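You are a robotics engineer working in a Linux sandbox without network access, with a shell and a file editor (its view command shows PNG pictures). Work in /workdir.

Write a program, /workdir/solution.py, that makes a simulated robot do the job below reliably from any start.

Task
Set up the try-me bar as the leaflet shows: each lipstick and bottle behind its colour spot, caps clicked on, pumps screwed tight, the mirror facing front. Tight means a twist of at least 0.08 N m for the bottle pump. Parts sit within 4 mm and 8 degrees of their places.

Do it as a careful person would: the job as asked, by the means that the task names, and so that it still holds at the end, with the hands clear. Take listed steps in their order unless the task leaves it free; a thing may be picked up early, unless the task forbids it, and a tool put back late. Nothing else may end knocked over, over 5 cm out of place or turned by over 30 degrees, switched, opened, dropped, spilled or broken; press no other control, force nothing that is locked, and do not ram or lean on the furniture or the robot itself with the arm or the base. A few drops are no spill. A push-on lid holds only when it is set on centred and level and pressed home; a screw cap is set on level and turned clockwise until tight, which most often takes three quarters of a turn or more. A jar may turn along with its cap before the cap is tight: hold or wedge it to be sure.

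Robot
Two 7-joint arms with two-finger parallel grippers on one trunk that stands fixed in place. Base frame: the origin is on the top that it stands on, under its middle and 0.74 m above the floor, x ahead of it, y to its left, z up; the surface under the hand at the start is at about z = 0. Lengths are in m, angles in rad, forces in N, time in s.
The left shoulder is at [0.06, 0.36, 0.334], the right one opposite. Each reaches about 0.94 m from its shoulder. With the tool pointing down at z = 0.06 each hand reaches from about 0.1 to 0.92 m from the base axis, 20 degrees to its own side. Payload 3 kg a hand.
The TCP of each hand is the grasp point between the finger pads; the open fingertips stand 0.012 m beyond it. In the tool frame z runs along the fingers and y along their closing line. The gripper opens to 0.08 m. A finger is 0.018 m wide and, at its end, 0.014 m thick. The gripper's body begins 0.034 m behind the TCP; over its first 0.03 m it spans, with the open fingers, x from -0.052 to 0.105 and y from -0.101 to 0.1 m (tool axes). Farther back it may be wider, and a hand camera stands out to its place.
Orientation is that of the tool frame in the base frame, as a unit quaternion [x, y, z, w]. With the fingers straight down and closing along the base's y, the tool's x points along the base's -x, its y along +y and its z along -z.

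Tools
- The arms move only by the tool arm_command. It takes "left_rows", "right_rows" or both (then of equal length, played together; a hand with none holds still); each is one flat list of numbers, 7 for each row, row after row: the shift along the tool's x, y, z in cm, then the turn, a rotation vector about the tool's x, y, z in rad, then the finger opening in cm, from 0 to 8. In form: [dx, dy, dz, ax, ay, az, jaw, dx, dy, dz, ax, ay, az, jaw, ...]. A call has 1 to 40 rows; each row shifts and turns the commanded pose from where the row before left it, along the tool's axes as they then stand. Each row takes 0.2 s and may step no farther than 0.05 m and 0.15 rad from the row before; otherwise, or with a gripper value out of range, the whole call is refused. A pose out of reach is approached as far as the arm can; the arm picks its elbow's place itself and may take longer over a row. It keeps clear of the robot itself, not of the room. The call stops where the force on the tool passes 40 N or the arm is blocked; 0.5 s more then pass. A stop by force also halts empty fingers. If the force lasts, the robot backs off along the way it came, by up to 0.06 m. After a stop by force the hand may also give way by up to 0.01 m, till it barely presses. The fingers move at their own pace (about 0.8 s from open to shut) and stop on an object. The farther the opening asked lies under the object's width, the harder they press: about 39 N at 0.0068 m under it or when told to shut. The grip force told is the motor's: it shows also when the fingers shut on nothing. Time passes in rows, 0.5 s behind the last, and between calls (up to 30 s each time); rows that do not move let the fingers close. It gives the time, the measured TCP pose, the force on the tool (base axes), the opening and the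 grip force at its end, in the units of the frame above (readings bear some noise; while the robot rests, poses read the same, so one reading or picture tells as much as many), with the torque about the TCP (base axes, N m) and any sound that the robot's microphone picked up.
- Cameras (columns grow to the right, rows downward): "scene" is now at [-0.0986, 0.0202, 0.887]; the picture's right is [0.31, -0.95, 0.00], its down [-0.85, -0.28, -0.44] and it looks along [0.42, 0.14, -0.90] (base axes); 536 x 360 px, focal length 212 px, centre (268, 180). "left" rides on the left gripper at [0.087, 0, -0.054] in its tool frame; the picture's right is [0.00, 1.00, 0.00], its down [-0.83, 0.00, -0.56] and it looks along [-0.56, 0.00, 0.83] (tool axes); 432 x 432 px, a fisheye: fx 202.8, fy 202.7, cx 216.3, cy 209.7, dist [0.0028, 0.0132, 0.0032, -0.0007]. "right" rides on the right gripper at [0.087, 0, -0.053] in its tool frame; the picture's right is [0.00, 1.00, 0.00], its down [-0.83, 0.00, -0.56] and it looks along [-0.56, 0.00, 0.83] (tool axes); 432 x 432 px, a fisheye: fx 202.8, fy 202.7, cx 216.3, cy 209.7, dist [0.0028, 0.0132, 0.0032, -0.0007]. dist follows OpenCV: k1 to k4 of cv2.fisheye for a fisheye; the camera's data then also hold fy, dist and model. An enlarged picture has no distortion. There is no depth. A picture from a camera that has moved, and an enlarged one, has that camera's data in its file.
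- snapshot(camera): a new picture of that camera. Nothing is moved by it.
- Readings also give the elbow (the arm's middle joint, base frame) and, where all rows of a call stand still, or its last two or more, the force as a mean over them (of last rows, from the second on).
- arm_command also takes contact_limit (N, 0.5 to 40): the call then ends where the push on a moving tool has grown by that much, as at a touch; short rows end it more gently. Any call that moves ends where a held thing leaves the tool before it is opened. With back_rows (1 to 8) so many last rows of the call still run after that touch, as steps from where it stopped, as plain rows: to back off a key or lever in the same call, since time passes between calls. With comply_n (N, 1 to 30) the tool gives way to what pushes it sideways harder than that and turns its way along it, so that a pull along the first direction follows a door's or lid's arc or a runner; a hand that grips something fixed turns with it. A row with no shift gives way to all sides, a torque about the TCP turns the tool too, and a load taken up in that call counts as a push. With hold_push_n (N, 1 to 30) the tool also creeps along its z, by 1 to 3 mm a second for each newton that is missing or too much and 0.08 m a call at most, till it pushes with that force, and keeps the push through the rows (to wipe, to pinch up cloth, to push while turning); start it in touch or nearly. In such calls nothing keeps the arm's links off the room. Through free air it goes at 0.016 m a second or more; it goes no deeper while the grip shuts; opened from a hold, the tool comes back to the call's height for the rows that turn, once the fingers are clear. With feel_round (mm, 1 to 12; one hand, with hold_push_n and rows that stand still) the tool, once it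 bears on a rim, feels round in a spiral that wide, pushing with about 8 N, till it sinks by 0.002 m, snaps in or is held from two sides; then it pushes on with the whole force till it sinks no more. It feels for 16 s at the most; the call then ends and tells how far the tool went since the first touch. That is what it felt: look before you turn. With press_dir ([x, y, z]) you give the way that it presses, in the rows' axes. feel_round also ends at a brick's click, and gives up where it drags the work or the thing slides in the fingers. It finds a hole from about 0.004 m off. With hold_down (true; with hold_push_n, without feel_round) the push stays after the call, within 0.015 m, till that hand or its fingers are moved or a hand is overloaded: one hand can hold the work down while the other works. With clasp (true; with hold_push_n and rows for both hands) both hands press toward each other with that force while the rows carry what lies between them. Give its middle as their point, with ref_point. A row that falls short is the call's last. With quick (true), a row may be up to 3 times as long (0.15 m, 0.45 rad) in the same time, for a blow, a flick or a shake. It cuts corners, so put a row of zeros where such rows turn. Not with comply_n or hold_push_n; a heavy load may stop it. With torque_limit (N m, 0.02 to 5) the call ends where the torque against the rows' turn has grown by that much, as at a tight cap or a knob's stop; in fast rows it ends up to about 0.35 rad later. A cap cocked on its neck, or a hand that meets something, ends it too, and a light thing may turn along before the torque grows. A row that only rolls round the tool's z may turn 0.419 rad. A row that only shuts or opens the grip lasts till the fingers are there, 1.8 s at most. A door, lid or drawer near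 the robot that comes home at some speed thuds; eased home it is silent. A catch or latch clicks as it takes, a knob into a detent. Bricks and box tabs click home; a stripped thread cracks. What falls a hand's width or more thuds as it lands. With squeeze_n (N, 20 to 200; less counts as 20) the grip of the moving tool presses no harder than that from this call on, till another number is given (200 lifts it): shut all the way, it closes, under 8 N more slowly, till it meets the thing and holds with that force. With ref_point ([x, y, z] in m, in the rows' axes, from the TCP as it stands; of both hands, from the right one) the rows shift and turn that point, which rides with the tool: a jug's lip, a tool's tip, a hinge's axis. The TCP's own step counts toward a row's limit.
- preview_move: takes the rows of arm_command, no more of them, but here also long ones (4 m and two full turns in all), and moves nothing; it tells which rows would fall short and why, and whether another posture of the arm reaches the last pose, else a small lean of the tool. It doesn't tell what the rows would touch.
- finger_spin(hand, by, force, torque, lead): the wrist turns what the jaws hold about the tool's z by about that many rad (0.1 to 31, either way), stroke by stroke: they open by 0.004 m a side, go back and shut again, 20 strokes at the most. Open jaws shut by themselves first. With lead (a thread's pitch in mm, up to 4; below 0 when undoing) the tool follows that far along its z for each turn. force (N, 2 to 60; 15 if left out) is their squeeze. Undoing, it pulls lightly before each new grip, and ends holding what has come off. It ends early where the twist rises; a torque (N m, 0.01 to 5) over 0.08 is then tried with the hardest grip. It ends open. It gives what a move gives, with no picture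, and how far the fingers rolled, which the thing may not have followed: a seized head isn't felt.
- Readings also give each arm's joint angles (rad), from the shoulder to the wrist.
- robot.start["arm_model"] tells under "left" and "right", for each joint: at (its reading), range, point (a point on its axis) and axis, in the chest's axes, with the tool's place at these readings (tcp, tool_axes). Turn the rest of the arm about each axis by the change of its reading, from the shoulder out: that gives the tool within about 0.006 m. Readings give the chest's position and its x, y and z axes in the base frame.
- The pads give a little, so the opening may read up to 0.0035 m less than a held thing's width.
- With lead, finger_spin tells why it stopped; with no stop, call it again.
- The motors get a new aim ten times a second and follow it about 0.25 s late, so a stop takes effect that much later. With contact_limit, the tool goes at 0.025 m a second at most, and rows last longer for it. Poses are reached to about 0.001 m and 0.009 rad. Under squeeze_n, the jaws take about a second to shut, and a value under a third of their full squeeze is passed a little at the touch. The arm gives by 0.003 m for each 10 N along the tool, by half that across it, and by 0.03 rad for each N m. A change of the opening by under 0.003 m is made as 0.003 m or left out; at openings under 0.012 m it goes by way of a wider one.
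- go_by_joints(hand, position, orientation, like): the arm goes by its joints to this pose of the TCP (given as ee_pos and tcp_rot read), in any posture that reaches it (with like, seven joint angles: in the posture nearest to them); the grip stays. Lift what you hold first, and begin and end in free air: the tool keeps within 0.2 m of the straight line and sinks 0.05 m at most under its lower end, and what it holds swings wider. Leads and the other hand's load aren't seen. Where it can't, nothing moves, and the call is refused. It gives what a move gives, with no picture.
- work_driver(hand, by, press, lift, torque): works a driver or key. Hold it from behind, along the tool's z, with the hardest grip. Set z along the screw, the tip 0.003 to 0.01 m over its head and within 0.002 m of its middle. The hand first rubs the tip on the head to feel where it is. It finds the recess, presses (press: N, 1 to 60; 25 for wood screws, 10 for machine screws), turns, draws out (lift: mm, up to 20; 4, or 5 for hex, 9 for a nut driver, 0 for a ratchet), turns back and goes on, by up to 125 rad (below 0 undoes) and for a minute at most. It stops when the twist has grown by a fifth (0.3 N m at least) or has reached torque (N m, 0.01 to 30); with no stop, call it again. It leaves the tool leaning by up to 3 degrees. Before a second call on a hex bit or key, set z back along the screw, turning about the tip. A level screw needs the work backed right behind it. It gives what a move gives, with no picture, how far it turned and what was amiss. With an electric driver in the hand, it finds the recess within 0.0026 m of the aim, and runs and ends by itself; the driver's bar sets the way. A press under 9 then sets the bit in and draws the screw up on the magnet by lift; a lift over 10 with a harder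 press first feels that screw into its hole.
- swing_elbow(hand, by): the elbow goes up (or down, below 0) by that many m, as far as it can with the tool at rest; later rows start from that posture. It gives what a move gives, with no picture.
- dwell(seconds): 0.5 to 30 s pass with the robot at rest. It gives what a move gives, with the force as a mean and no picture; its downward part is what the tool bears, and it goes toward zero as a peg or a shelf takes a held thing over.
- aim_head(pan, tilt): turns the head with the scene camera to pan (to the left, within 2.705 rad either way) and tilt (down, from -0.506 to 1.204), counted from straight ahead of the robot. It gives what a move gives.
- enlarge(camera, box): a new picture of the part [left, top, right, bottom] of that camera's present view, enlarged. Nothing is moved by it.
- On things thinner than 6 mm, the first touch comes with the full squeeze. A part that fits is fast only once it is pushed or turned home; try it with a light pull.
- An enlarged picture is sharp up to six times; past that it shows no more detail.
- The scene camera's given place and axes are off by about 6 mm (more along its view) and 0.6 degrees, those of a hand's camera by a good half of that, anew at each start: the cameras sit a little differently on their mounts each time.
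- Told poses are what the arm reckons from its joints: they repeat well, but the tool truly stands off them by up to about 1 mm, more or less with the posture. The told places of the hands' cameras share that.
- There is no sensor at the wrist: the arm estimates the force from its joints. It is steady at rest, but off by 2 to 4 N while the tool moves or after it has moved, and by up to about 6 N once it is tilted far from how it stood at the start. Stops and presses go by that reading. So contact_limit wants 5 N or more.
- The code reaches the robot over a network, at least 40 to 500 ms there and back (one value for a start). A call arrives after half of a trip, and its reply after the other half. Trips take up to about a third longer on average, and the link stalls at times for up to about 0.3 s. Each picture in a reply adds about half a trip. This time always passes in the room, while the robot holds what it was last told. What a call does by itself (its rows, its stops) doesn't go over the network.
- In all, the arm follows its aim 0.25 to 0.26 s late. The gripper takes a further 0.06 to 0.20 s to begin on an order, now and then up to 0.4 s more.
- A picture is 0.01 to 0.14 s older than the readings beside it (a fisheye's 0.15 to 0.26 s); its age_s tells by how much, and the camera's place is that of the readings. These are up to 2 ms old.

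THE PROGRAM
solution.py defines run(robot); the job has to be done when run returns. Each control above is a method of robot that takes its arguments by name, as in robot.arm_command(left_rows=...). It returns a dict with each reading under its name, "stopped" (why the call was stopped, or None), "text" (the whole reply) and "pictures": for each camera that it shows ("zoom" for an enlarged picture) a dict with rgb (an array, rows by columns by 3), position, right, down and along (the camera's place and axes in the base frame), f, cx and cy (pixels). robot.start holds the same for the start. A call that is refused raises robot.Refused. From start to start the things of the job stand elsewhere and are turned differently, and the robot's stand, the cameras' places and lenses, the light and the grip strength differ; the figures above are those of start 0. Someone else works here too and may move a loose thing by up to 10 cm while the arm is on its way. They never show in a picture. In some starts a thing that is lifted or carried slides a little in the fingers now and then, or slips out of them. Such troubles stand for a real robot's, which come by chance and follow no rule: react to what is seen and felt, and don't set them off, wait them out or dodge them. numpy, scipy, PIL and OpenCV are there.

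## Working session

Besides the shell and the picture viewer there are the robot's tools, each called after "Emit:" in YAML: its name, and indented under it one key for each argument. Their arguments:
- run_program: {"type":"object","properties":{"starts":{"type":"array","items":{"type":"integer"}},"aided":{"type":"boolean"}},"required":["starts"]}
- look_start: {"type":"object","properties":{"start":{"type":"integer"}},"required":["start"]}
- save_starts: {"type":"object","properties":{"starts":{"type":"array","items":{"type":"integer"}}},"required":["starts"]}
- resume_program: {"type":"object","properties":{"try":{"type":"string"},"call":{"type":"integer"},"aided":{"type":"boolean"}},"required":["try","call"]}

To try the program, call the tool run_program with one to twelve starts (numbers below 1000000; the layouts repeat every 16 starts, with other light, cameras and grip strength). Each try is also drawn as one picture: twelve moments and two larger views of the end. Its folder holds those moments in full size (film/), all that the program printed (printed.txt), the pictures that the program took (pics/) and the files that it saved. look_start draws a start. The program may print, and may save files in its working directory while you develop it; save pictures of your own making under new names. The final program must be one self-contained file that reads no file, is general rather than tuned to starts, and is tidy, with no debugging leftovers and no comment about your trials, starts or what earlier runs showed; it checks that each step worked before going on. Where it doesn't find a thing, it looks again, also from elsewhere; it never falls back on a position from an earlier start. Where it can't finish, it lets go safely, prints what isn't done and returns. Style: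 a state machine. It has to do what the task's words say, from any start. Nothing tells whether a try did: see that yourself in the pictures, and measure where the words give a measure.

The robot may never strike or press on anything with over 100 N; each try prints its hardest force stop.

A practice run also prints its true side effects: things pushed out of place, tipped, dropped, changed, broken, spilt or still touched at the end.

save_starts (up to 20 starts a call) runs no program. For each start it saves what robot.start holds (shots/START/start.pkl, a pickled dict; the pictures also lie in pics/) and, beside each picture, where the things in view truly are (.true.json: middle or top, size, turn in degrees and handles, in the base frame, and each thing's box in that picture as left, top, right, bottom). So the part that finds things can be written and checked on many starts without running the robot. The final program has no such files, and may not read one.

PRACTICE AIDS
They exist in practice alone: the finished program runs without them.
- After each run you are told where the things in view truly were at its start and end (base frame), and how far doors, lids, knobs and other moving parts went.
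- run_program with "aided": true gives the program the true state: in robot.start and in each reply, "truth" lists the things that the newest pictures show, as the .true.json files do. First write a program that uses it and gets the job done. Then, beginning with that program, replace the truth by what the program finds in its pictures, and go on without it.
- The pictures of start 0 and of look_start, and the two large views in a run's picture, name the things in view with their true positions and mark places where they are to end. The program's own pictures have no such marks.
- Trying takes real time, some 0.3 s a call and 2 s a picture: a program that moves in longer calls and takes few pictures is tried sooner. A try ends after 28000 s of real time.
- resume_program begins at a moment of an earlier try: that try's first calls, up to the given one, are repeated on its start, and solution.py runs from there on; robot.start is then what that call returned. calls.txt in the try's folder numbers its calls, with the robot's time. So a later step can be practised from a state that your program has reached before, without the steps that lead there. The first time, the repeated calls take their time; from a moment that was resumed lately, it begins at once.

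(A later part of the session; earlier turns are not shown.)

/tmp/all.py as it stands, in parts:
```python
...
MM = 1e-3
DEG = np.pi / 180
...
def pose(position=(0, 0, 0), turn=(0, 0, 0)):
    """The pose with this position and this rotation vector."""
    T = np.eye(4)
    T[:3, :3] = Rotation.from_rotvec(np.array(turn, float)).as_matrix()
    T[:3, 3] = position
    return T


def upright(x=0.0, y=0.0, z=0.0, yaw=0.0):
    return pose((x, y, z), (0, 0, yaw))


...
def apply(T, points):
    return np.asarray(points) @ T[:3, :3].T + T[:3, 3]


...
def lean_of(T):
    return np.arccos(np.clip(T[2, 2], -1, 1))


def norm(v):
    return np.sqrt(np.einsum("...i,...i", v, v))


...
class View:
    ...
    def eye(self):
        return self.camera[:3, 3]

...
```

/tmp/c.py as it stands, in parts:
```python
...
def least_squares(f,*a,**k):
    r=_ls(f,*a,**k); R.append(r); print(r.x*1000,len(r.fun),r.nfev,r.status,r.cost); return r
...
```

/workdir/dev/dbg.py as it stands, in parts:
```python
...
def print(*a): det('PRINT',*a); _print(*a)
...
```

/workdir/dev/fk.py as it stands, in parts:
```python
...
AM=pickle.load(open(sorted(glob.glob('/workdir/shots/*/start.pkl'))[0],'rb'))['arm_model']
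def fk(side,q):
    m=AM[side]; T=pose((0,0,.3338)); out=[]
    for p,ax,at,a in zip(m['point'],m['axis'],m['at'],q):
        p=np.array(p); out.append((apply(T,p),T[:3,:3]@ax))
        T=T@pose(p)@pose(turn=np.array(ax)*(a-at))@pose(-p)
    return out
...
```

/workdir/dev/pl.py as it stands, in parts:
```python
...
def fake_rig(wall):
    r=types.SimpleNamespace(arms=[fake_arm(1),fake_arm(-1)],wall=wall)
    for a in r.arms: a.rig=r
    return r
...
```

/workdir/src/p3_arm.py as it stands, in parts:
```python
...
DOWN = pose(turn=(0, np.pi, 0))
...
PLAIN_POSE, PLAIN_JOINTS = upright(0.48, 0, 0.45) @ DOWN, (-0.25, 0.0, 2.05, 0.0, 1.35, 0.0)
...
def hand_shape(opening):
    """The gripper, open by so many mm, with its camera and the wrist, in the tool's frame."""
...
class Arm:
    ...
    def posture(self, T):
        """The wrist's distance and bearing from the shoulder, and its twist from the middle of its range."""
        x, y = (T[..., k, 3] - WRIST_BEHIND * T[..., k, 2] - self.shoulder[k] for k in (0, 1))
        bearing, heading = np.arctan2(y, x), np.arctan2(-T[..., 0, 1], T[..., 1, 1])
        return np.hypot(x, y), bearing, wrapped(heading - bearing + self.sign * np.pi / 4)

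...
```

```bash
cd /workdir/dev; cat > j1.py <<'E'
from fk import *
def tcp(side,q):
    m=AM[side]; T=pose((0,0,.3338))
    for p,ax,at,a in zip(m['point'],m['axis'],m['at'],q):
        p=np.array(p); T=T@pose(p)@pose(turn=np.array(ax)*(a-at))@pose(-p)
    E=np.eye(4); E[:3,3]=m['tcp']; E[:3,:3]=np.array(m['tool_axes']).T
    return T@E
def ik(side,T,like):
    lo,hi=np.array(AM[side]['range']).T
    f=lambda q:np.r_[(tcp(side,q)-T)[:3].ravel()*100,(q-like)*.1]
    return least_squares(f,np.clip(like,lo+.05,hi-.05),bounds=(lo,hi)).x
A=dict(zip(('left','right'),fake_rig(upright(.69)).arms))
skin=hand_shape(80).skin(20*MM)
def line_(side,a,b):
    qs=np.linspace(a,b,41); Ts=np.array([tcp(side,q) for q in qs]); P=Ts[:,:3,3]; L=np.linspace(P[0],P[-1],200)
    dev=norm(P[:,None]-L[None]).min(1).max()
    xs=max(max(apply(T,skin)[:,0].max(),*(o[0][0]+.07 for o in fk(side,q))) for T,q in zip(Ts,qs))
    return f"sink {min(P[0,2],P[-1,2])-P[:,2].min():.3f} dev {dev:.2f} xmax {xs:.3f} lean {max(lean_of(T@DOWN) for T in Ts)/DEG:.0f} elbow {np.min([norm(fk(side,q)[3][0][:2]) for q in qs]):.2f}"
def plain(a,b,P=PLAIN_POSE): return upright(*a.shoulder[:2],0,b)@P
if __name__=='__main__':
  print(np.round(AM['right']['range'],2).tolist())
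  for side,q in (('right',[2.6,.9,-2.1,2,.7,1.6,-.6]),('right',[1.8,.8,-2.1,2,.7,1.6,-.6]),('right',[2.8,.7,-2.1,2,.6,1.5,-.5]),('left',[-.9,.6,2.1,2,-.5,1.5,.5]),('left',[0,1.3,2.2,1.9,-1.1,2,.8]),('right',[2.4,-.6,-1,2,-.5,1.5,.4]),('right',[.3,-.4,-.8,2,-.3,1.4,.2])):
    a=A[side]; now=a.posture(tcp(side,q))[1]; q=ik(side,plain(a,now),np.array(q)); print(side,q,'bearing',round(now,2))
    J=lambda b:np.array([-a.sign*b,*PLAIN_JOINTS])
    for b in (now,now-.85*np.sign(now)): print('   direct',round(b,2),line_(side,q,ik(side,plain(a,b),J(b))))
    for r,z in ((.48,.6),(.42,.7),(.36,.65)):
        hi=ik(side,plain(a,now,upright(r,0,z)@DOWN),J(now))
        print('   via',r,z,line_(side,q,hi),'|',line_(side,hi,ik(side,plain(a,b),J(b))))
E
python3 j1.py
```

```text
[[-2.86, 2.86], [-1.73, 1.73], [-2.86, 2.86], [0.1, 3.04], [-2.86, 2.86], [-0.58, 3.12], [-3.65, 2.08]]
right [ 2.61  0.86 -2.07  1.99  0.73  1.64 -0.6 ] bearing 0.99
   direct 0.99 sink 0.197 dev 0.20 xmax 0.535 lean 29 elbow 0.17
   direct 0.14 sink 0.197 dev 0.20 xmax 0.685 lean 29 elbow 0.16
   via 0.48 0.6 sink 0.136 dev 0.14 xmax 0.528 lean 28 elbow 0.17 | sink 0.000 dev 0.05 xmax 0.605 lean 0 elbow 0.34
   via 0.42 0.7 sink 0.099 dev 0.10 xmax 0.518 lean 29 elbow 0.17 | sink 0.000 dev 0.06 xmax 0.605 lean 0 elbow 0.35
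   via 0.36 0.65 sink 0.126 dev 0.13 xmax 0.538 lean 34 elbow 0.18 | sink 0.000 dev 0.06 xmax 0.605 lean 0 elbow 0.36
right [ 1.77  0.81 -2.08  2.    0.69  1.6  -0.56] bearing 0.12
   direct 0.12 sink 0.192 dev 0.20 xmax 0.715 lean 28 elbow 0.17
   direct -0.73 sink 0.192 dev 0.20 xmax 0.680 lean 28 elbow 0.17
   via 0.48 0.6 sink 0.129 dev 0.13 xmax 0.748 lean 27 elbow 0.17 | sink 0.000 dev 0.05 xmax 0.614 lean 0 elbow 0.36
   via 0.42 0.7 sink 0.093 dev 0.10 xmax 0.755 lean 27 elbow 0.17 | sink 0.000 dev 0.06 xmax 0.583 lean 0 elbow 0.36
   via 0.36 0.65 sink 0.122 dev 0.12 xmax 0.726 lean 33 elbow 0.17 | sink 0.000 dev 0.06 xmax 0.544 lean 0 elbow 0.35
right [ 2.8   0.7  -2.09  2.01  0.59  1.53 -0.49] bearing 1.05
   direct 1.05 sink 0.178 dev 0.18 xmax 0.481 lean 25 elbow 0.20
   direct 0.2 sink 0.178 dev 0.18 xmax 0.658 lean 25 elbow 0.20
   via 0.48 0.6 sink 0.114 dev 0.12 xmax 0.472 lean 24 elbow 0.20 | sink 0.000 dev 0.05 xmax 0.600 lean 0 elbow 0.34
   via 0.42 0.7 sink 0.078 dev 0.08 xmax 0.462 lean 24 elbow 0.20 | sink 0.000 dev 0.06 xmax 0.600 lean 0 elbow 0.34
   via 0.36 0.65 sink 0.111 dev 0.11 xmax 0.487 lean 30 elbow 0.21 | sink 0.000 dev 0.06 xmax 0.600 lean 0 elbow 0.37
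left [-0.9   0.63  2.12  2.02 -0.53  1.5   0.44] bearing -0.92
   direct -0.92 sink 0.170 dev 0.17 xmax 0.454 lean 23 elbow 0.31
   direct -0.07 sink 0.170 dev 0.18 xmax 0.636 lean 23 elbow 0.35
   via 0.48 0.6 sink 0.104 dev 0.11 xmax 0.482 lean 22 elbow 0.31 | sink 0.000 dev 0.05 xmax 0.609 lean 0 elbow 0.35
   via 0.42 0.7 sink 0.069 dev 0.08 xmax 0.494 lean 22 elbow 0.31 | sink 0.000 dev 0.06 xmax 0.609 lean 0 elbow 0.35
   via 0.36 0.65 sink 0.104 dev 0.11 xmax 0.457 lean 28 elbow 0.31 | sink 0.000 dev 0.06 xmax 0.609 lean 0 elbow 0.36
left [-0.02  1.32  2.18  1.94 -1.07  2.01  0.84] bearing -1.27
   direct -1.27 sink 0.238 dev 0.27 xmax 0.436 lean 41 elbow 0.24
   direct -0.42 sink 0.238 dev 0.24 xmax 0.569 lean 41 elbow 0.32
   via 0.48 0.6 sink 0.181 dev 0.20 xmax 0.436 lean 41 elbow 0.24 | sink 0.000 dev 0.05 xmax 0.569 lean 0 elbow 0.34
   via 0.42 0.7 sink 0.144 dev 0.16 xmax 0.436 lean 42 elbow 0.24 | sink 0.000 dev 0.06 xmax 0.569 lean 0 elbow 0.34
   via 0.36 0.65 sink 0.158 dev 0.18 xmax 0.436 lean 47 elbow 0.25 | sink 0.000 dev 0.06 xmax 0.569 lean 0 elbow 0.37
right [ 2.4  -0.6  -1.01  2.02 -0.5   1.48  0.41] bearing 1.11
   direct 1.11 sink 0.000 dev 0.05 xmax 0.379 lean 5 elbow 0.37
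   direct 0.26 sink 0.000 dev 0.06 xmax 0.594 lean 5 elbow 0.37
   via 0.48 0.6 sink 0.000 dev 0.03 xmax 0.390 lean 6 elbow 0.34 | sink 0.000 dev 0.05 xmax 0.594 lean 0 elbow 0.34
   via 0.42 0.7 sink 0.000 dev 0.04 xmax 0.398 lean 5 elbow 0.34 | sink 0.000 dev 0.06 xmax 0.594 lean 0 elbow 0.34
   via 0.36 0.65 sink 0.000 dev 0.04 xmax 0.392 lean 3 elbow 0.42 | sink 0.000 dev 0.06 xmax 0.594 lean 0 elbow 0.37
right [ 0.29 -0.4  -0.8   2.04 -0.29  1.39  0.24] bearing -0.66
   direct -0.66 sink 0.000 dev 0.02 xmax 0.528 lean 2 elbow 0.36
   direct 0.19 sink 0.000 dev 0.04 xmax 0.604 lean 2 elbow 0.37
   via 0.48 0.6 sink 0.000 dev 0.01 xmax 0.528 lean 3 elbow 0.38 | sink 0.000 dev 0.05 xmax 0.615 lean 0 elbow 0.37
   via 0.42 0.7 sink 0.000 dev 0.03 xmax 0.528 lean 2 elbow 0.38 | sink 0.000 dev 0.06 xmax 0.612 lean 0 elbow 0.37
   via 0.36 0.65 sink 0.000 dev 0.03 xmax 0.528 lean 2 elbow 0.32 | sink 0.000 dev 0.06 xmax 0.601 lean 0 elbow 0.32
```

```bash
cd /workdir/dev; cat > j2.py <<'E'
from j1 import *
for th in (1.0,1.2,1.5): print(th,tcp('right',[0,0,0,th,0,np.pi-th,0])[:3,3]*1000,tcp('left',[0,0,0,th,0,np.pi-th,0])[:3,3]*1000)
for side,q in (('right',[2.6,.9,-2.1,2,.7,1.6,-.6]),('right',[1.8,.8,-2.1,2,.7,1.6,-.6]),('left',[-.9,.6,2.1,2,-.5,1.5,.5]),('left',[0,1.3,2.2,1.9,-1.1,2,.8])):
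    a=A[side]; now=a.posture(tcp(side,q))[1]; q=ik(side,plain(a,now),np.array(q)); print(side,q,'bearing',round(now,2))
    J=lambda b:np.array([-a.sign*b,*PLAIN_JOINTS]); b=now-.85*np.sign(now)
    for th in (1.0,1.5):
      for j3 in (q[2],np.sign(q[2])*1.57,q[2]/2):
        hi=np.array([-a.sign*now-j3,0,j3,th,0,np.pi-th,0])
        print('   via',th,hi[[0,2]],line_(side,q,hi),'|',line_(side,hi,ik(side,plain(a,b),J(b))))
E
python3 j2.py
```

```text
1.0 [ 509.03 -359.98  719.85] [509.12 359.9  719.81]
1.2 [ 558.51 -359.99  658.99] [558.58 359.89 658.93]
1.5 [ 607.73 -360.    552.41] [607.77 359.89 552.32]
right [ 2.61  0.86 -2.07  1.99  0.73  1.64 -0.6 ] bearing 0.99
   via 1.0 [ 3.06 -2.07] sink 0.000 dev 0.07 xmax 0.428 lean 3 elbow 0.21 | sink 0.000 dev 0.09 xmax 0.609 lean 7 elbow 0.31
   via 1.0 [ 2.56 -1.57] sink 0.000 dev 0.07 xmax 0.428 lean 9 elbow 0.21 | sink 0.000 dev 0.08 xmax 0.607 lean 6 elbow 0.31
   via 1.0 [ 2.03 -1.04] sink 0.007 dev 0.07 xmax 0.433 lean 15 elbow 0.19 | sink 0.000 dev 0.07 xmax 0.607 lean 4 elbow 0.31
   via 1.5 [ 3.06 -2.07] sink 0.000 dev 0.03 xmax 0.465 lean 2 elbow 0.21 | sink 0.000 dev 0.07 xmax 0.613 lean 7 elbow 0.31
   via 1.5 [ 2.56 -1.57] sink 0.002 dev 0.02 xmax 0.465 lean 8 elbow 0.21 | sink 0.000 dev 0.06 xmax 0.609 lean 6 elbow 0.31
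   via 1.5 [ 2.03 -1.04] sink 0.046 dev 0.06 xmax 0.469 lean 14 elbow 0.19 | sink 0.000 dev 0.06 xmax 0.607 lean 4 elbow 0.31
right [ 1.77  0.81 -2.08  2.    0.69  1.6  -0.56] bearing 0.12
   via 1.0 [ 2.19 -2.08] sink 0.000 dev 0.07 xmax 0.610 lean 3 elbow 0.17 | sink 0.000 dev 0.09 xmax 0.630 lean 7 elbow 0.36
   via 1.0 [ 1.69 -1.57] sink 0.000 dev 0.07 xmax 0.645 lean 8 elbow 0.17 | sink 0.000 dev 0.08 xmax 0.621 lean 6 elbow 0.36
   via 1.0 [ 1.16 -1.04] sink 0.005 dev 0.07 xmax 0.695 lean 14 elbow 0.17 | sink 0.000 dev 0.07 xmax 0.612 lean 4 elbow 0.36
   via 1.5 [ 2.19 -2.08] sink 0.000 dev 0.03 xmax 0.674 lean 2 elbow 0.17 | sink 0.000 dev 0.07 xmax 0.683 lean 7 elbow 0.36
   via 1.5 [ 1.69 -1.57] sink 0.002 dev 0.03 xmax 0.674 lean 7 elbow 0.17 | sink 0.000 dev 0.06 xmax 0.679 lean 6 elbow 0.36
   via 1.5 [ 1.16 -1.04] sink 0.043 dev 0.06 xmax 0.709 lean 13 elbow 0.17 | sink 0.000 dev 0.06 xmax 0.676 lean 4 elbow 0.36
left [-0.9   0.63  2.12  2.02 -0.53  1.5   0.44] bearing -0.92
   via 1.0 [-1.2   2.12] sink 0.000 dev 0.06 xmax 0.495 lean 2 elbow 0.31 | sink 0.000 dev 0.09 xmax 0.612 lean 7 elbow 0.31
   via 1.0 [-0.65  1.57] sink 0.000 dev 0.06 xmax 0.513 lean 7 elbow 0.31 | sink 0.000 dev 0.08 xmax 0.612 lean 6 elbow 0.31
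   via 1.0 [-0.14  1.06] sink 0.000 dev 0.07 xmax 0.524 lean 11 elbow 0.31 | sink 0.000 dev 0.08 xmax 0.612 lean 4 elbow 0.31
   via 1.5 [-1.2   2.12] sink 0.000 dev 0.02 xmax 0.495 lean 1 elbow 0.31 | sink 0.000 dev 0.07 xmax 0.613 lean 7 elbow 0.31
   via 1.5 [-0.65  1.57] sink 0.001 dev 0.03 xmax 0.505 lean 6 elbow 0.31 | sink 0.000 dev 0.06 xmax 0.613 lean 6 elbow 0.31
   via 1.5 [-0.14  1.06] sink 0.030 dev 0.06 xmax 0.511 lean 10 elbow 0.31 | sink 0.000 dev 0.05 xmax 0.613 lean 4 elbow 0.31
left [-0.02  1.32  2.18  1.94 -1.07  2.01  0.84] bearing -1.27
   via 1.0 [-0.91  2.18] sink 0.000 dev 0.10 xmax 0.436 lean 5 elbow 0.29 | sink 0.000 dev 0.10 xmax 0.569 lean 8 elbow 0.29
   via 1.0 [-0.3   1.57] sink 0.000 dev 0.07 xmax 0.436 lean 15 elbow 0.29 | sink 0.000 dev 0.08 xmax 0.569 lean 6 elbow 0.29
   via 1.0 [0.18 1.09] sink 0.018 dev 0.05 xmax 0.436 lean 23 elbow 0.29 | sink 0.000 dev 0.08 xmax 0.569 lean 4 elbow 0.29
   via 1.5 [-0.91  2.18] sink 0.000 dev 0.08 xmax 0.436 lean 1 elbow 0.29 | sink 0.000 dev 0.07 xmax 0.569 lean 8 elbow 0.29
   via 1.5 [-0.3   1.57] sink 0.000 dev 0.01 xmax 0.436 lean 12 elbow 0.29 | sink 0.000 dev 0.06 xmax 0.569 lean 6 elbow 0.29
   via 1.5 [0.18 1.09] sink 0.054 dev 0.07 xmax 0.436 lean 20 elbow 0.29 | sink 0.000 dev 0.05 xmax 0.569 lean 4 elbow 0.29
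```

```bash
cd /workdir; cat dev/seats.py | head -20; python3 - <<'E'
import glob,re,collections,numpy as np
D=collections.defaultdict(list)
for f in sorted(glob.glob('runs/02[9]*/detail.txt')+glob.glob('runs/03[0-4]*/detail.txt')):
    lines=open(f).read().split('\n'); placed=set(); blk=[]
    for l in lines:
        m=re.match(r'  seen#\d+ (.*) ([\d.]+)$',l)
        if m: blk.append((m[1],float(m[2]))); continue
        if blk:
            if blk[0][0]=='bar':
                for n,s in dict.fromkeys(blk): D[(re.sub('ruby|coral|petal|plum|buff|pecan','',n),n in placed)].append(s)
            else:
                for n,s in blk:
                    D[(re.sub('ruby|coral|petal|plum|buff|pecan','',n),'insp')].append(s)
                    if s>.41: placed.add(n)
        blk=[]
for k in sorted(D,key=str): print(k,len(D[k]),np.percentile(D[k],[0,2,10,50,90,98,100]).round(2))
E
```

```text
import sys,re,glob
f=lambda s:re.sub(r'\s+',' ',s).replace('[ ','[').replace(' ]',']')
for run in sorted(glob.glob(f'/workdir/runs/{sys.argv[1]}/detail.txt')):
    out='#'+run.split('/')[-2]; t=''
    for l in open(run):
        t=(re.search(r't=(\d+)',l) or [0,t])[1]
        if l.startswith('=='):
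            m=re.search(r't=\S+ (\S+).*->(.*) (left|right) cost (\S+) h(\S+) tilt(\S+) w(\d+)',l); head=f" | {m[1][:3]}{'*'*(m[2]=='aside')}{m[3][0].upper()}{float(m[4]):.0f}"+(f"t{m[6]}" if int(m[6]) else '')+'E'*(m[7]=='70')
        elif 'grip#' in l: out+=head
        elif 'load#' in l:
            z=float(re.search(r'\[(.*?)\]',l)[1].split()[2])
            if z>1.2: out+=f' slid{z:.0f}'
        elif l.startswith('  short'): z=float(l.split()[1]); out+=f' {z:.0f}' if z>1.5 or z<-2.5 else '.'
        elif "'contact': 19" in l or "'contact': 25" in l: out+='!'
        elif 'UNREACH' in l: out+=' U'
        elif 'PRINT' in l or 'thud' in l: out+=' <'+f(l).replace('PRINT ','')[-110:]+f'@{t}>'
    print(out)
(' bottle', 'insp') 99 [0.54 0.59 0.62 0.84 0.89 0.91 0.93]
(' bottle', False) 4 [0.2  0.2  0.21 0.24 0.28 0.3  0.3 ]
(' bottle', True) 148 [0.53 0.54 0.6  0.69 0.76 0.79 0.83]
(' lipstick', 'insp') 111 [0.57 0.59 0.65 0.7  0.75 0.8  0.82]
(' lipstick', False) 8 [0.2  0.2  0.21 0.24 0.27 0.29 0.3 ]
(' lipstick', True) 105 [0.39 0.39 0.45 0.55 0.62 0.66 0.71]
('bar', 'insp') 36 [0.86 0.86 0.88 0.92 0.94 0.95 0.95]
('bar', False) 174 [0.78 0.8  0.84 0.89 0.94 0.95 0.96]
('cap', False) 35 [0.1  0.15 0.23 0.28 0.32 0.37 0.38]
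('capped  lipstick', 'insp') 196 [0.51 0.6  0.64 0.75 0.81 0.85 0.87]
('capped  lipstick', True) 73 [0.55 0.56 0.57 0.64 0.71 0.77 0.8 ]
('mirror', 'insp') 76 [0.54 0.63 0.66 0.75 0.86 0.91 0.92]
('mirror', False) 22 [0.18 0.19 0.2  0.3  0.37 0.4  0.41]
('mirror', True) 54 [0.64 0.64 0.67 0.72 0.76 0.79 0.8 ]
('pump', 'insp') 258 [0.23 0.31 0.44 0.61 0.85 0.88 0.89]
('pump', False) 2 [0.2  0.2  0.2  0.21 0.22 0.22 0.22]
('pump', True) 232 [0.31 0.34 0.45 0.58 0.67 0.7  0.72]
('swab pot', 'insp') 46 [0.52 0.52 0.56 0.78 0.86 0.87 0.88]
('swab pot', False) 14 [0.12 0.13 0.15 0.19 0.24 0.25 0.25]
('swab pot', True) 47 [0.49 0.5  0.52 0.71 0.75 0.78 0.78]
```

```bash
cd /workdir; ls; ls src dev dev/old; wc -l src/*; cat src/p*.py | diff - dev/old/final_032.py && echo same
```

```text
dev
mont.py
pics
runs
shots
solution.py
src
start0
v
dev:
base0.py
build.sh
c1.py
c2.py
c3.py
c4.py
c5.py
c6.py
c7.py
c8.py
c9.py
cal0.py
cal1.pkl
cal1.py
cal2.py
cal3.py
cal4.py
cal5.py
cal6.py
cases
cases.py
cl.py
comp.py
crop.py
cross.py
cs.py
data.py
dbg.py
dep.py
dims.py
dims2.py
drop1.py
drop2.py
drop3.py
e1.py
e2.py
e3.py
ed.py
ed1.py
ed10.py
ed11.py
ed12.py
ed13.py
ed14.py
ed15.py
ed16.py
ed17.py
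ed18.py
ed19.py
ed2.py
ed20.py
ed21.py
ed22.py
ed3.py
ed4.py
ed5.py
ed6.py
ed7.py
ed8.py
ed9.py
ends032.txt
exp1.py
exp2.py
exp3.py
f1.py
f2.py
f3.py
f4.py
f5.py
f6.py
f7.py
f8.py
fall.py
fall2.py
falls.py
fk.py
fp2.py
fplan.py
g1.py
h1.py
h2.py
h3.py
h4.py
h5.py
held.py
i2.py
i3.py
i4.py
idf.py
insp.py
j1.py
j2.py
kin.py
lay.py
log.py
m1.py
m2.py
m3.py
m4.py
m5.py
m6.py
m7.py
mc.out
mc.py
mcv.py
mir.py
ml.py
ml2.py
old
pl.py
plan1.py
pres.py
rel.py
s2.py
s3.py
seats.py
show.py
sim.py
slid.py
slide.py
spots.py
sub.py
t1.py
t2.py
t3.py
t4.py
t5.py
tiles.py
util.py
watch.py

dev/old:
final_032.py
p1_geom.py
p2_view.py
p3_arm.py
p4_things.py
p5_find.py
p6_plan.py
p7_job.py
solution_025.py
src_024
src_025
src_029
src_031

src:
p1_geom.py
p2_view.py
p3_arm.py
p4_things.py
p5_find.py
p6_plan.py
p7_job.py
   197 src/p1_geom.py
   252 src/p2_view.py
   249 src/p3_arm.py
   116 src/p4_things.py
   399 src/p5_find.py
   309 src/p6_plan.py
   566 src/p7_job.py
  2088 total
same
```

```bash
cd /workdir; cat src/p1*.py src/p2*.py
```

```text
"""Sets up the try-me bar: bottles, pumps, swab pot and mirror, lipsticks, caps.

Lengths are in metres, angles in radians, poses are 4x4 matrices in the base frame.
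"""
import copy
import enum
import functools
import itertools
from dataclasses import dataclass, replace

import cv2
import numpy as np
from scipy import ndimage
from scipy.optimize import least_squares, linear_sum_assignment
from scipy.spatial.transform import Rotation

MM = 1e-3
DEG = np.pi / 180


# ---------------------------------------------------------------- poses

def pose(position=(0, 0, 0), turn=(0, 0, 0)):
    """The pose with this position and this rotation vector."""
    T = np.eye(4)
    T[:3, :3] = Rotation.from_rotvec(np.array(turn, float)).as_matrix()
    T[:3, 3] = position
    return T


def upright(x=0.0, y=0.0, z=0.0, yaw=0.0):
    return pose((x, y, z), (0, 0, yaw))


def raised(T, by):
    return upright(z=by) @ T


def inverse(T):
    return np.linalg.inv(T)


def apply(T, points):
    return np.asarray(points) @ T[:3, :3].T + T[:3, 3]


def turn_of(T):
    return Rotation.from_matrix(T[:3, :3]).as_rotvec()


def yaw_of(T):
    return np.arctan2(T[1, 0], T[0, 0])


def lean_of(T):
    return np.arccos(np.clip(T[2, 2], -1, 1))


def norm(v):
    return np.sqrt(np.einsum("...i,...i", v, v))


def unit(v):
    return v / np.maximum(norm(v), 1e-12)[..., None]


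def wrapped(angle, period=2 * np.pi):
    return (angle + period / 2) % period - period / 2


def gap(A, B):
    """The level distance between two poses."""
    return norm(A[:2, 3] - B[:2, 3])


# ---------------------------------------------------------------- shapes

def corners_of(low, high):
    return np.array(list(itertools.product(*zip(low, high))))


def line(a, b, step):
    """Points and tangents along a straight edge."""
    a, b = np.array(a, float), np.array(b, float)
    n = int(np.clip(norm(b - a) / step, 5, 24))
    share = (np.arange(n)[:, None] + 1) / (n + 1)
    return a + share * (b - a), np.tile(unit(b - a), (n, 1))


def circle(x, y, z, radius, step):
    """Points and tangents along a level circle."""
    a = np.linspace(0, 2 * np.pi, max(12, int(2 * np.pi * radius / step)), endpoint=False)
    return (np.c_[x + radius * np.cos(a), y + radius * np.sin(a), z + 0 * a],
            np.c_[-np.sin(a), np.cos(a), 0 * a])


class Block:
    """A box with level faces; its sizes are given in mm."""

    def __init__(self, width, depth, low, high, x=0, y=0):
        self.middle = np.array([x, y, (low + high) / 2]) * MM
        self.half = np.array([width, depth, high - low]) * MM / 2

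    def distance(self, points):
        q = np.abs(points - self.middle) - self.half
        return norm(np.maximum(q, 0)) + np.minimum(q.max(-1), 0)

    def edges(self, eye, step):
        corners = np.unique(corners_of(self.middle - self.half, self.middle + self.half), axis=0)
        return [line(a, b, step) for a, b in itertools.combinations(corners, 2) if (a != b).sum() == 1]

    def skin(self, step):
        ticks = [np.linspace(-half, half, int(2 * half / step) + 2) for half in self.half]
        faces = [np.meshgrid(*(t[[0, -1]] if k == axis else t for k, t in enumerate(ticks))) for axis in range(3)]
        return self.middle + np.concatenate([np.stack(face, -1).reshape(-1, 3) for face in faces])


class Round(Block):
    """An upright cylinder; its sizes are given in mm."""

    def __init__(self, diameter, low, high, x=0, y=0):
        super().__init__(diameter, diameter, low, high, x, y)

    def distance(self, points):
        p = points - self.middle
        q = np.stack([norm(p[..., :2]), np.abs(p[..., 2])], -1) - self.half[1:]
        return norm(np.maximum(q, 0)) + np.minimum(q.max(-1), 0)

    def edges(self, eye, step):
        (x, y, z), (radius, _, half) = self.middle, self.half
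        edges = [circle(x, y, level, radius, step) for level in {z - half, z + half}]
        away = np.hypot(eye[0] - x, eye[1] - y)
        if half > 0 and away > 1.2 * radius:
            for side in (-1, 1):
                a = np.arctan2(eye[1] - y, eye[0] - x) + side * np.arccos(radius / away)
                u, v = x + radius * np.cos(a), y + radius * np.sin(a)
                edges.append(line((u, v, z - half), (u, v, z + half), step))
        return edges

    def skin(self, step):
        p = super().skin(step) - self.middle
        return self.middle + np.c_[unit(p[:, :2]) * np.abs(p[:, :2]).max(1)[:, None], p[:, 2]]


class Shape:
    """Solids with sharp edges, flat marks on them, and soft solids that only take up room.

    The origin is in the middle of the foot; period is the turn after which it looks the same (0: round).
    One that is slotted stands in a slot, where it may lean a little about its x axis.
    """

    def __init__(self, solids, marks=(), soft=(), period=2 * np.pi, step=1.5 * MM, slotted=False):
        self.drawn = [*solids, *marks]
        self.solids = [*solids, *soft]
        self.period, self.step, self.slotted = period, step, slotted
        self.low = np.min([s.middle - s.half for s in self.solids], 0)
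        self.high = np.max([s.middle + s.half for s in self.solids], 0)
        self.middle = (self.low + self.high) / 2
        self.corners = corners_of(self.low, self.high)

    def distance(self, points):
        return np.min([s.distance(points) for s in self.solids], 0)

    def shows_yaw(self, T):
        return self.period > 0 or np.sin(lean_of(T)) > 0.5

    def wobbles(self, T):
        return self.slotted and abs(T[2, 2]) > 0.98

    def around(self, T, margin):
        """The corners of a box that holds the shape in the pose T, with a margin."""
        return apply(T, corners_of(self.low - margin, self.high + margin))

    @functools.lru_cache
    def skin(self, step):
        """Points all over its surface, about step apart."""
        return np.concatenate([s.skin(step) for s in self.solids])

    def hides(self, eye, points):
        """Which of the points the shape hides from the eye (all in its own frame)."""
        way = eye - points
        with np.errstate(divide="ignore", invalid="ignore"):
            a, b = (self.low - points) / way, (self.high - points) / way
        enter, leave = np.minimum(a, b).max(1).clip(0, 1), np.maximum(a, b).min(1).clip(0, 1)
        hidden = leave > enter
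        if hidden.any():
            share = enter[hidden, None] + (leave - enter)[hidden, None] * np.linspace(0, 1, 24) ** 1.5
            rays = points[hidden, None] + share[..., None] * way[hidden, None]
            hidden[hidden] = (self.distance(rays) < -0.05 * MM).any(1)
        return hidden

    def edges(self, eye):
        """Points and tangents of the edges that show from the eye."""
        pieces = [piece for s in self.drawn for piece in s.edges(eye, self.step)]
        points, tangents = (np.concatenate(part) for part in zip(*pieces))
        shown = ~self.hides(eye, points)
        return points[shown], tangents[shown]


# ---------------------------------------------------------------- pictures

FAINT_EDGE = 0.012
FINE = (1.2, 0.8, 0.6)


def sample(image, pixels):
    """The image's values at these (column, row) places, interpolated."""
    flat = np.float32(pixels).reshape(-1, 2)
    grid = np.pad(flat, ((0, 512 - len(flat) % 512), (0, 0))).reshape(-1, 512, 2)
    values = cv2.remap(image, grid, None, cv2.INTER_LINEAR, borderMode=cv2.BORDER_REPLICATE)
    return values.reshape(grid.size // 2, -1)[:len(flat)].reshape(pixels.shape[:-1] + image.shape[2:])


def blurred(image, sigma):
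    return cv2.GaussianBlur(np.float32(image), (0, 0), sigma)


def disc(radius):
    return cv2.getStructuringElement(cv2.MORPH_ELLIPSE, (2 * int(radius) + 1,) * 2)


def stitched(pictures):
    """One picture from enlarged pictures that a camera took from one place."""
    f = min(picture["f"] for picture in pictures)
    spans = [(np.array([(0, 0), p["rgb"].shape[1::-1]]) - (p["cx"], p["cy"])) * f / p["f"] for p in pictures]
    low, high = np.min(spans, (0, 1)), np.max(spans, (0, 1))
    total = 0
    for picture, span in zip(pictures, spans):
        scale, rgb = f / picture["f"], picture["rgb"]
        weight = np.outer(*(np.bartlett(n + 2)[1:-1] for n in rgb.shape[:2]))[..., None] ** 2
        warp = np.c_[scale * np.eye(2), span[0] - low + (scale - 1) / 2]
        total += cv2.warpAffine(np.dstack([rgb * weight, weight]), warp, np.int32(high - low))
    nearest = ndimage.distance_transform_edt(total[..., 3] == 0, return_distances=False, return_indices=True)
    total = total[tuple(nearest)]
    return dict(pictures[0], rgb=total[..., :3] / total[..., 3:], f=f, cx=-low[0], cy=-low[1])


class View:
    """An enlarged picture. mend corrects its camera's told pose; white is the table's colour in it.

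    screens lists the shapes, with their poses, that may hide something from it.
    """

    def __init__(self, picture, mend, white):
        self.told = np.eye(4)
        axes = np.array([picture["right"], picture["down"], picture["along"]]).T
        self.told[:3, :3] = Rotation.from_matrix(axes).as_matrix()
        self.told[:3, 3] = picture["position"]
        self.camera, self.white = self.told @ mend, white
        self.f = picture["f"]
        self.centre = np.array([picture["cx"], picture["cy"]]) - 0.5
        self.rgb = blurred(picture["rgb"], 0.8)
        self.tone = np.log(self.rgb + 25)
        self.detail = blurred(norm(blurred(self.tone, 1.0) - blurred(self.tone, 2.5)), 2)
        self.size = np.array(self.rgb.shape[1::-1])
        self.screens, self.grains = [], {}

    @property
    def eye(self):
        return self.camera[:3, 3]

    def behind(self, screens):
        """The same view with more screens."""
        view = copy.copy(self)
        view.screens = [*self.screens, *screens]
        return view

    def project(self, points):
        q = (points - self.eye) @ self.camera[:3, :3]
        return q[..., :2] / np.maximum(q[..., 2:], 1e-4) * self.f + self.centre

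    def on_level(self, pixels, z):
        """Where the rays through these pixels meet the level z."""
        flat = (pixels - self.centre) / self.f
        rays = np.concatenate([flat, np.ones_like(flat[..., :1])], -1) @ self.camera[:3, :3].T
        return self.eye + rays * (z - self.eye[2]) / np.minimum(rays[..., 2:], -1e-4)

    def frames(self, points):
        pixels = self.project(points)
        return ((pixels > 3) & (pixels < self.size - 4)).all(-1)

    def shows(self, points):
        shown = self.frames(points)
        for shape, T in self.screens:
            back = inverse(T)
            shown[shown] = ~shape.hides(apply(back, self.eye), apply(back, points[shown]))
        return shown

    def pixel(self, point):
        """The size of a pixel at this point."""
        return max((point - self.eye) @ self.camera[:3, 2], 0.01) / self.f

    def colours(self, points):
        """The hue in degrees and the depth of the colour seen at these points."""
        red, green, blue = np.moveaxis(np.log(sample(self.rgb, self.project(points)) / self.white + 0.1), -1, 0)
        a, b = red - green, (red + green - 2 * blue) / np.sqrt(3)
        return np.degrees(np.arctan2(b, a)), np.hypot(a, b)

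    def grain(self, sigma):
        """For each pixel, twice the angle of the edge's normal, as a vector that is long at clear edges."""
        sigma = max(round(2 * sigma) / 2, 0.7)
        if sigma not in self.grains:
            soft = blurred(self.tone, sigma) * np.float32(np.hypot(sigma, 1.2) / 10)
            gx, gy = cv2.Sobel(soft, cv2.CV_32F, 1, 0), cv2.Sobel(soft, cv2.CV_32F, 0, 1)
            xx, xy, yy = (np.einsum("ijk,ijk->ij", *pair) for pair in ((gx, gx), (gx, gy), (gy, gy)))
            self.grains[sigma] = np.dstack([xx - yy, 2 * xy]) / (xx + yy + (3 * FAINT_EDGE) ** 2)[..., None] ** 0.85
        return self.grains[sigma]

    def strange(self):
        """Two masks: where the table should show past the screens, and where something else shows there."""
        pixels = np.dstack(np.meshgrid(*(np.arange(2, n - 2, 5) for n in self.size)))
        table = cv2.erode(cv2.resize(np.uint8(self.shows(self.on_level(pixels, 0))), self.size), disc(7))
        busy = np.uint8(self.detail > 0.011 + np.percentile(self.detail, 30))
        regions, _ = ndimage.label(cv2.morphologyEx(busy, cv2.MORPH_CLOSE, disc(5)) == 0)
        enclosed = np.uint8((regions == 0) | (np.bincount(regions.ravel())[regions] < 4000))
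        return np.float32(np.dstack([table, table * cv2.erode(enclosed, disc(2))]))

    def unexplained(self):
        """A mask of the pixels in which none of the screens shows."""
        mask = np.ones(self.size[::-1], np.float32)
        for shape, T in self.screens:
            for solid in shape.solids:
                points = apply(T, solid.skin(10 * MM))
                pixels = self.project(points[(points - self.eye) @ self.camera[:3, 2] > 10 * MM])
                if len(pixels):
                    cv2.fillConvexPoly(mask, cv2.convexHull(np.int32(pixels)), 0)
        return cv2.erode(mask, disc(3))

    def outline(self, shape, T):
        """The shape's visible edge points (own frame), their pixels and their normals there."""
        points, tangents = shape.edges(apply(inverse(T), self.eye))
        shown = self.shows(apply(T, points))
        points, tangents = points[shown], tangents[shown]
        pixels = self.project(apply(T, points))
        along = self.project(apply(T, points + 0.1 * MM * tangents)) - pixels
        long = norm(along) * self.pixel(T[:3, 3]) > 0.02 * MM
        return points[long], pixels[long], unit(along[long])[:, ::-1] * (1, -1)

    def edges_near(self, pixels, normals, reach):
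        """For each pixel, the offset along its normal to the likeliest edge, and that edge's strength."""
        offsets = np.arange(-reach - 1.5, reach + 1.6, 0.5)
        across = pixels[:, None] + offsets[:, None] * normals[:, None]
        aside = normals[:, None, ::-1] * (1, -1)
        profile = np.mean([sample(self.tone, across + k * aside) for k in (-2, -1, 0, 1, 2)], 0)
        slope, offsets = norm(profile[:, 2:] - profile[:, :-2]), offsets[2:-2]
        before, here, after = slope[:, :-2], slope[:, 1:-1], slope[:, 2:]
        peaks = here * ((here >= before) & (here >= after))
        best = (np.sqrt(peaks) * np.exp(-(offsets / reach) ** 2)).argmax(1)
        before, here, after, strength = (a[np.arange(len(best)), best] for a in (before, here, after, peaks))
        finer = 0.25 * (after - before) / np.maximum(2 * here - before - after, 1e-6)
        return offsets[best] + finer.clip(-0.25, 0.25), strength


def fit_edges(views, shape, T, free=None, reaches=(2, *FINE), axes=None):
    """Moves the shape till its edges lie on the pictures' edges, and returns its pose.

    free marks the shifts and turns that may change, in the frame axes; if these are left out, the
    shape moves as on a table. reaches are the search widths in mm.
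    """
    if free is None:
        free = (1, 1, 0, shape.wobbles(T), 0, shape.shows_yaw(T))
    nudges = np.diag([0.1 * MM] * 3 + [0.003] * 3)[np.flatnonzero(free)]

    def moved(by):
        frame = upright(*apply(T, shape.middle), yaw_of(T)) if axes is None else axes
        return frame @ pose(by[:3], by[3:]) @ inverse(frame) @ T

    for reach in reaches:
        rows, nudged = [], [moved(nudge) for nudge in nudges]
        for view in views:
            points, pixels, normals = view.outline(shape, T)
            if len(points) >= 10:
                width = max(reach * MM / view.pixel(apply(T, points.mean(0))), 2.0)
                offsets, strength = view.edges_near(pixels, normals, width)
                slopes = [((view.project(apply(N, points)) - pixels) * normals).sum(1) for N in nudged]
                rows.append(np.column_stack([strength, offsets / width, *(s / width for s in slopes)]))
        if not rows:
            break
        rows = np.concatenate(rows)
        strength, offsets, slopes = rows[:, 0], rows[:, 1], rows[:, 2:]
        trust = strength ** 2 / (strength ** 2 + (2 * FAINT_EDGE) ** 2)
        step = np.zeros(len(nudges))
        for spread in (0.7, 0.5, 0.3, 0.3):
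            weights = trust / (1 + ((offsets - slopes @ step) / spread) ** 2) ** 2
            step = np.linalg.solve(slopes.T * weights @ slopes + 1e-3 * np.eye(len(nudges)),
                                   slopes.T * weights @ offsets)
        T = moved(step @ nudges)
    return T


def outline_share(views, shape, T):
    """The share of the shape's outline that lies on edges which run the same way."""
    met = [np.zeros(10)]
    for view in views:
        points, pixels, normals = view.outline(shape, T)
        if len(points) >= 10:
            near = max(0.5 * MM / view.pixel(apply(T, points.mean(0))), 1.0)
            offsets, strength = view.edges_near(pixels, normals, 2 * near)
            nx, ny = normals.T
            grain = unit(sample(view.grain(0), pixels + offsets[:, None] * normals))
            alike = (grain * np.c_[nx * nx - ny * ny, 2 * nx * ny]).sum(1) > 0.7
            met.append(alike & (strength > FAINT_EDGE) & (np.abs(offsets) < near))
    return np.concatenate(met).mean()


def edge_scores(views, shape, T, shifts, blur):
    """For each shift of the pose T, how well the shape's outline meets edges."""
    scores = np.zeros(len(shifts))
    for view in views:
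        points, _, normals = view.outline(shape, T)
        if len(points) >= 10:
            nx, ny = normals.T
            met = sample(view.grain(blur / view.pixel(T[:3, 3])), view.project(apply(T, points) + shifts[:, None]))
            scores += (met[..., 0] * (nx * nx - ny * ny) + met[..., 1] * (2 * nx * ny)).clip(0).mean(1)
    return scores


def search_edges(views, shape, guesses, shifts, blur):
    """Of all guessed poses, each moved by all shifts, the one whose outline meets the most edges."""
    scores = np.array([edge_scores(views, shape, T, shifts, blur) for T in guesses])
    guess, shift = np.unravel_index(scores.argmax(), scores.shape)
    return pose(shifts[shift]) @ guesses[guess]


def spread_over(reach, step, u=(1, 0, 0), v=(0, 1, 0)):
    """A grid of shifts along the directions u and v."""
    ticks = np.arange(-round(reach / step), round(reach / step) + 1) * step
    return (ticks[:, None, None] * np.asarray(u) + ticks[None, :, None] * np.asarray(v)).reshape(-1, 3)


def fit_resting(views, shape, T, reach, turns=(0,)):
    """The pose of a thing that rests within reach of the pose T, turned by about one of the turns."""
    step, middle = np.clip(reach / 8, 0.8 * MM, 4 * MM), pose(apply(T, shape.middle))
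    guesses = [middle @ upright(yaw=turn) @ inverse(middle) @ T for turn in (turns if shape.shows_yaw(T) else [0])]
    if shape.wobbles(T):
        guesses = [guess @ pose(turn=(lean * DEG, 0, 0)) for guess in guesses for lean in np.arange(-6, 7, 1.5)]
    T = search_edges(views, shape, guesses, spread_over(reach, step), step / 2)
    return fit_edges(views, shape, T, reaches=(max(2, step / MM), 1.6, 1.0, 0.6))


def fit_held(view, shape, T):
    """The pose of a thing that hung in the pose T before the camera, and may have slid down since."""
    axes = upright(yaw=yaw_of(view.camera))
    T = fit_edges([view], shape, T, (1, 0, 0, 0, 0, 0), (1.5, 1), axes)
    kept = fit_edges([view], shape, T, (1, 1, 0, shape.slotted, 0, shape.slotted), FINE)
    slid = search_edges([view], shape, [T], np.outer(np.arange(-32, 3), (0, 0, 0.5 * MM)), 0.3 * MM)
    slid, free = (fit_edges([view], shape, slid, (1, away, 1, 0, 0, 0), FINE, axes) for away in (0, 1))
    lower = T[2, 3] - max(slid[2, 3], free[2, 3]) > 1.5 * MM
    return slid if lower and outline_share([view], shape, slid) > outline_share([view], shape, kept) else kept
```

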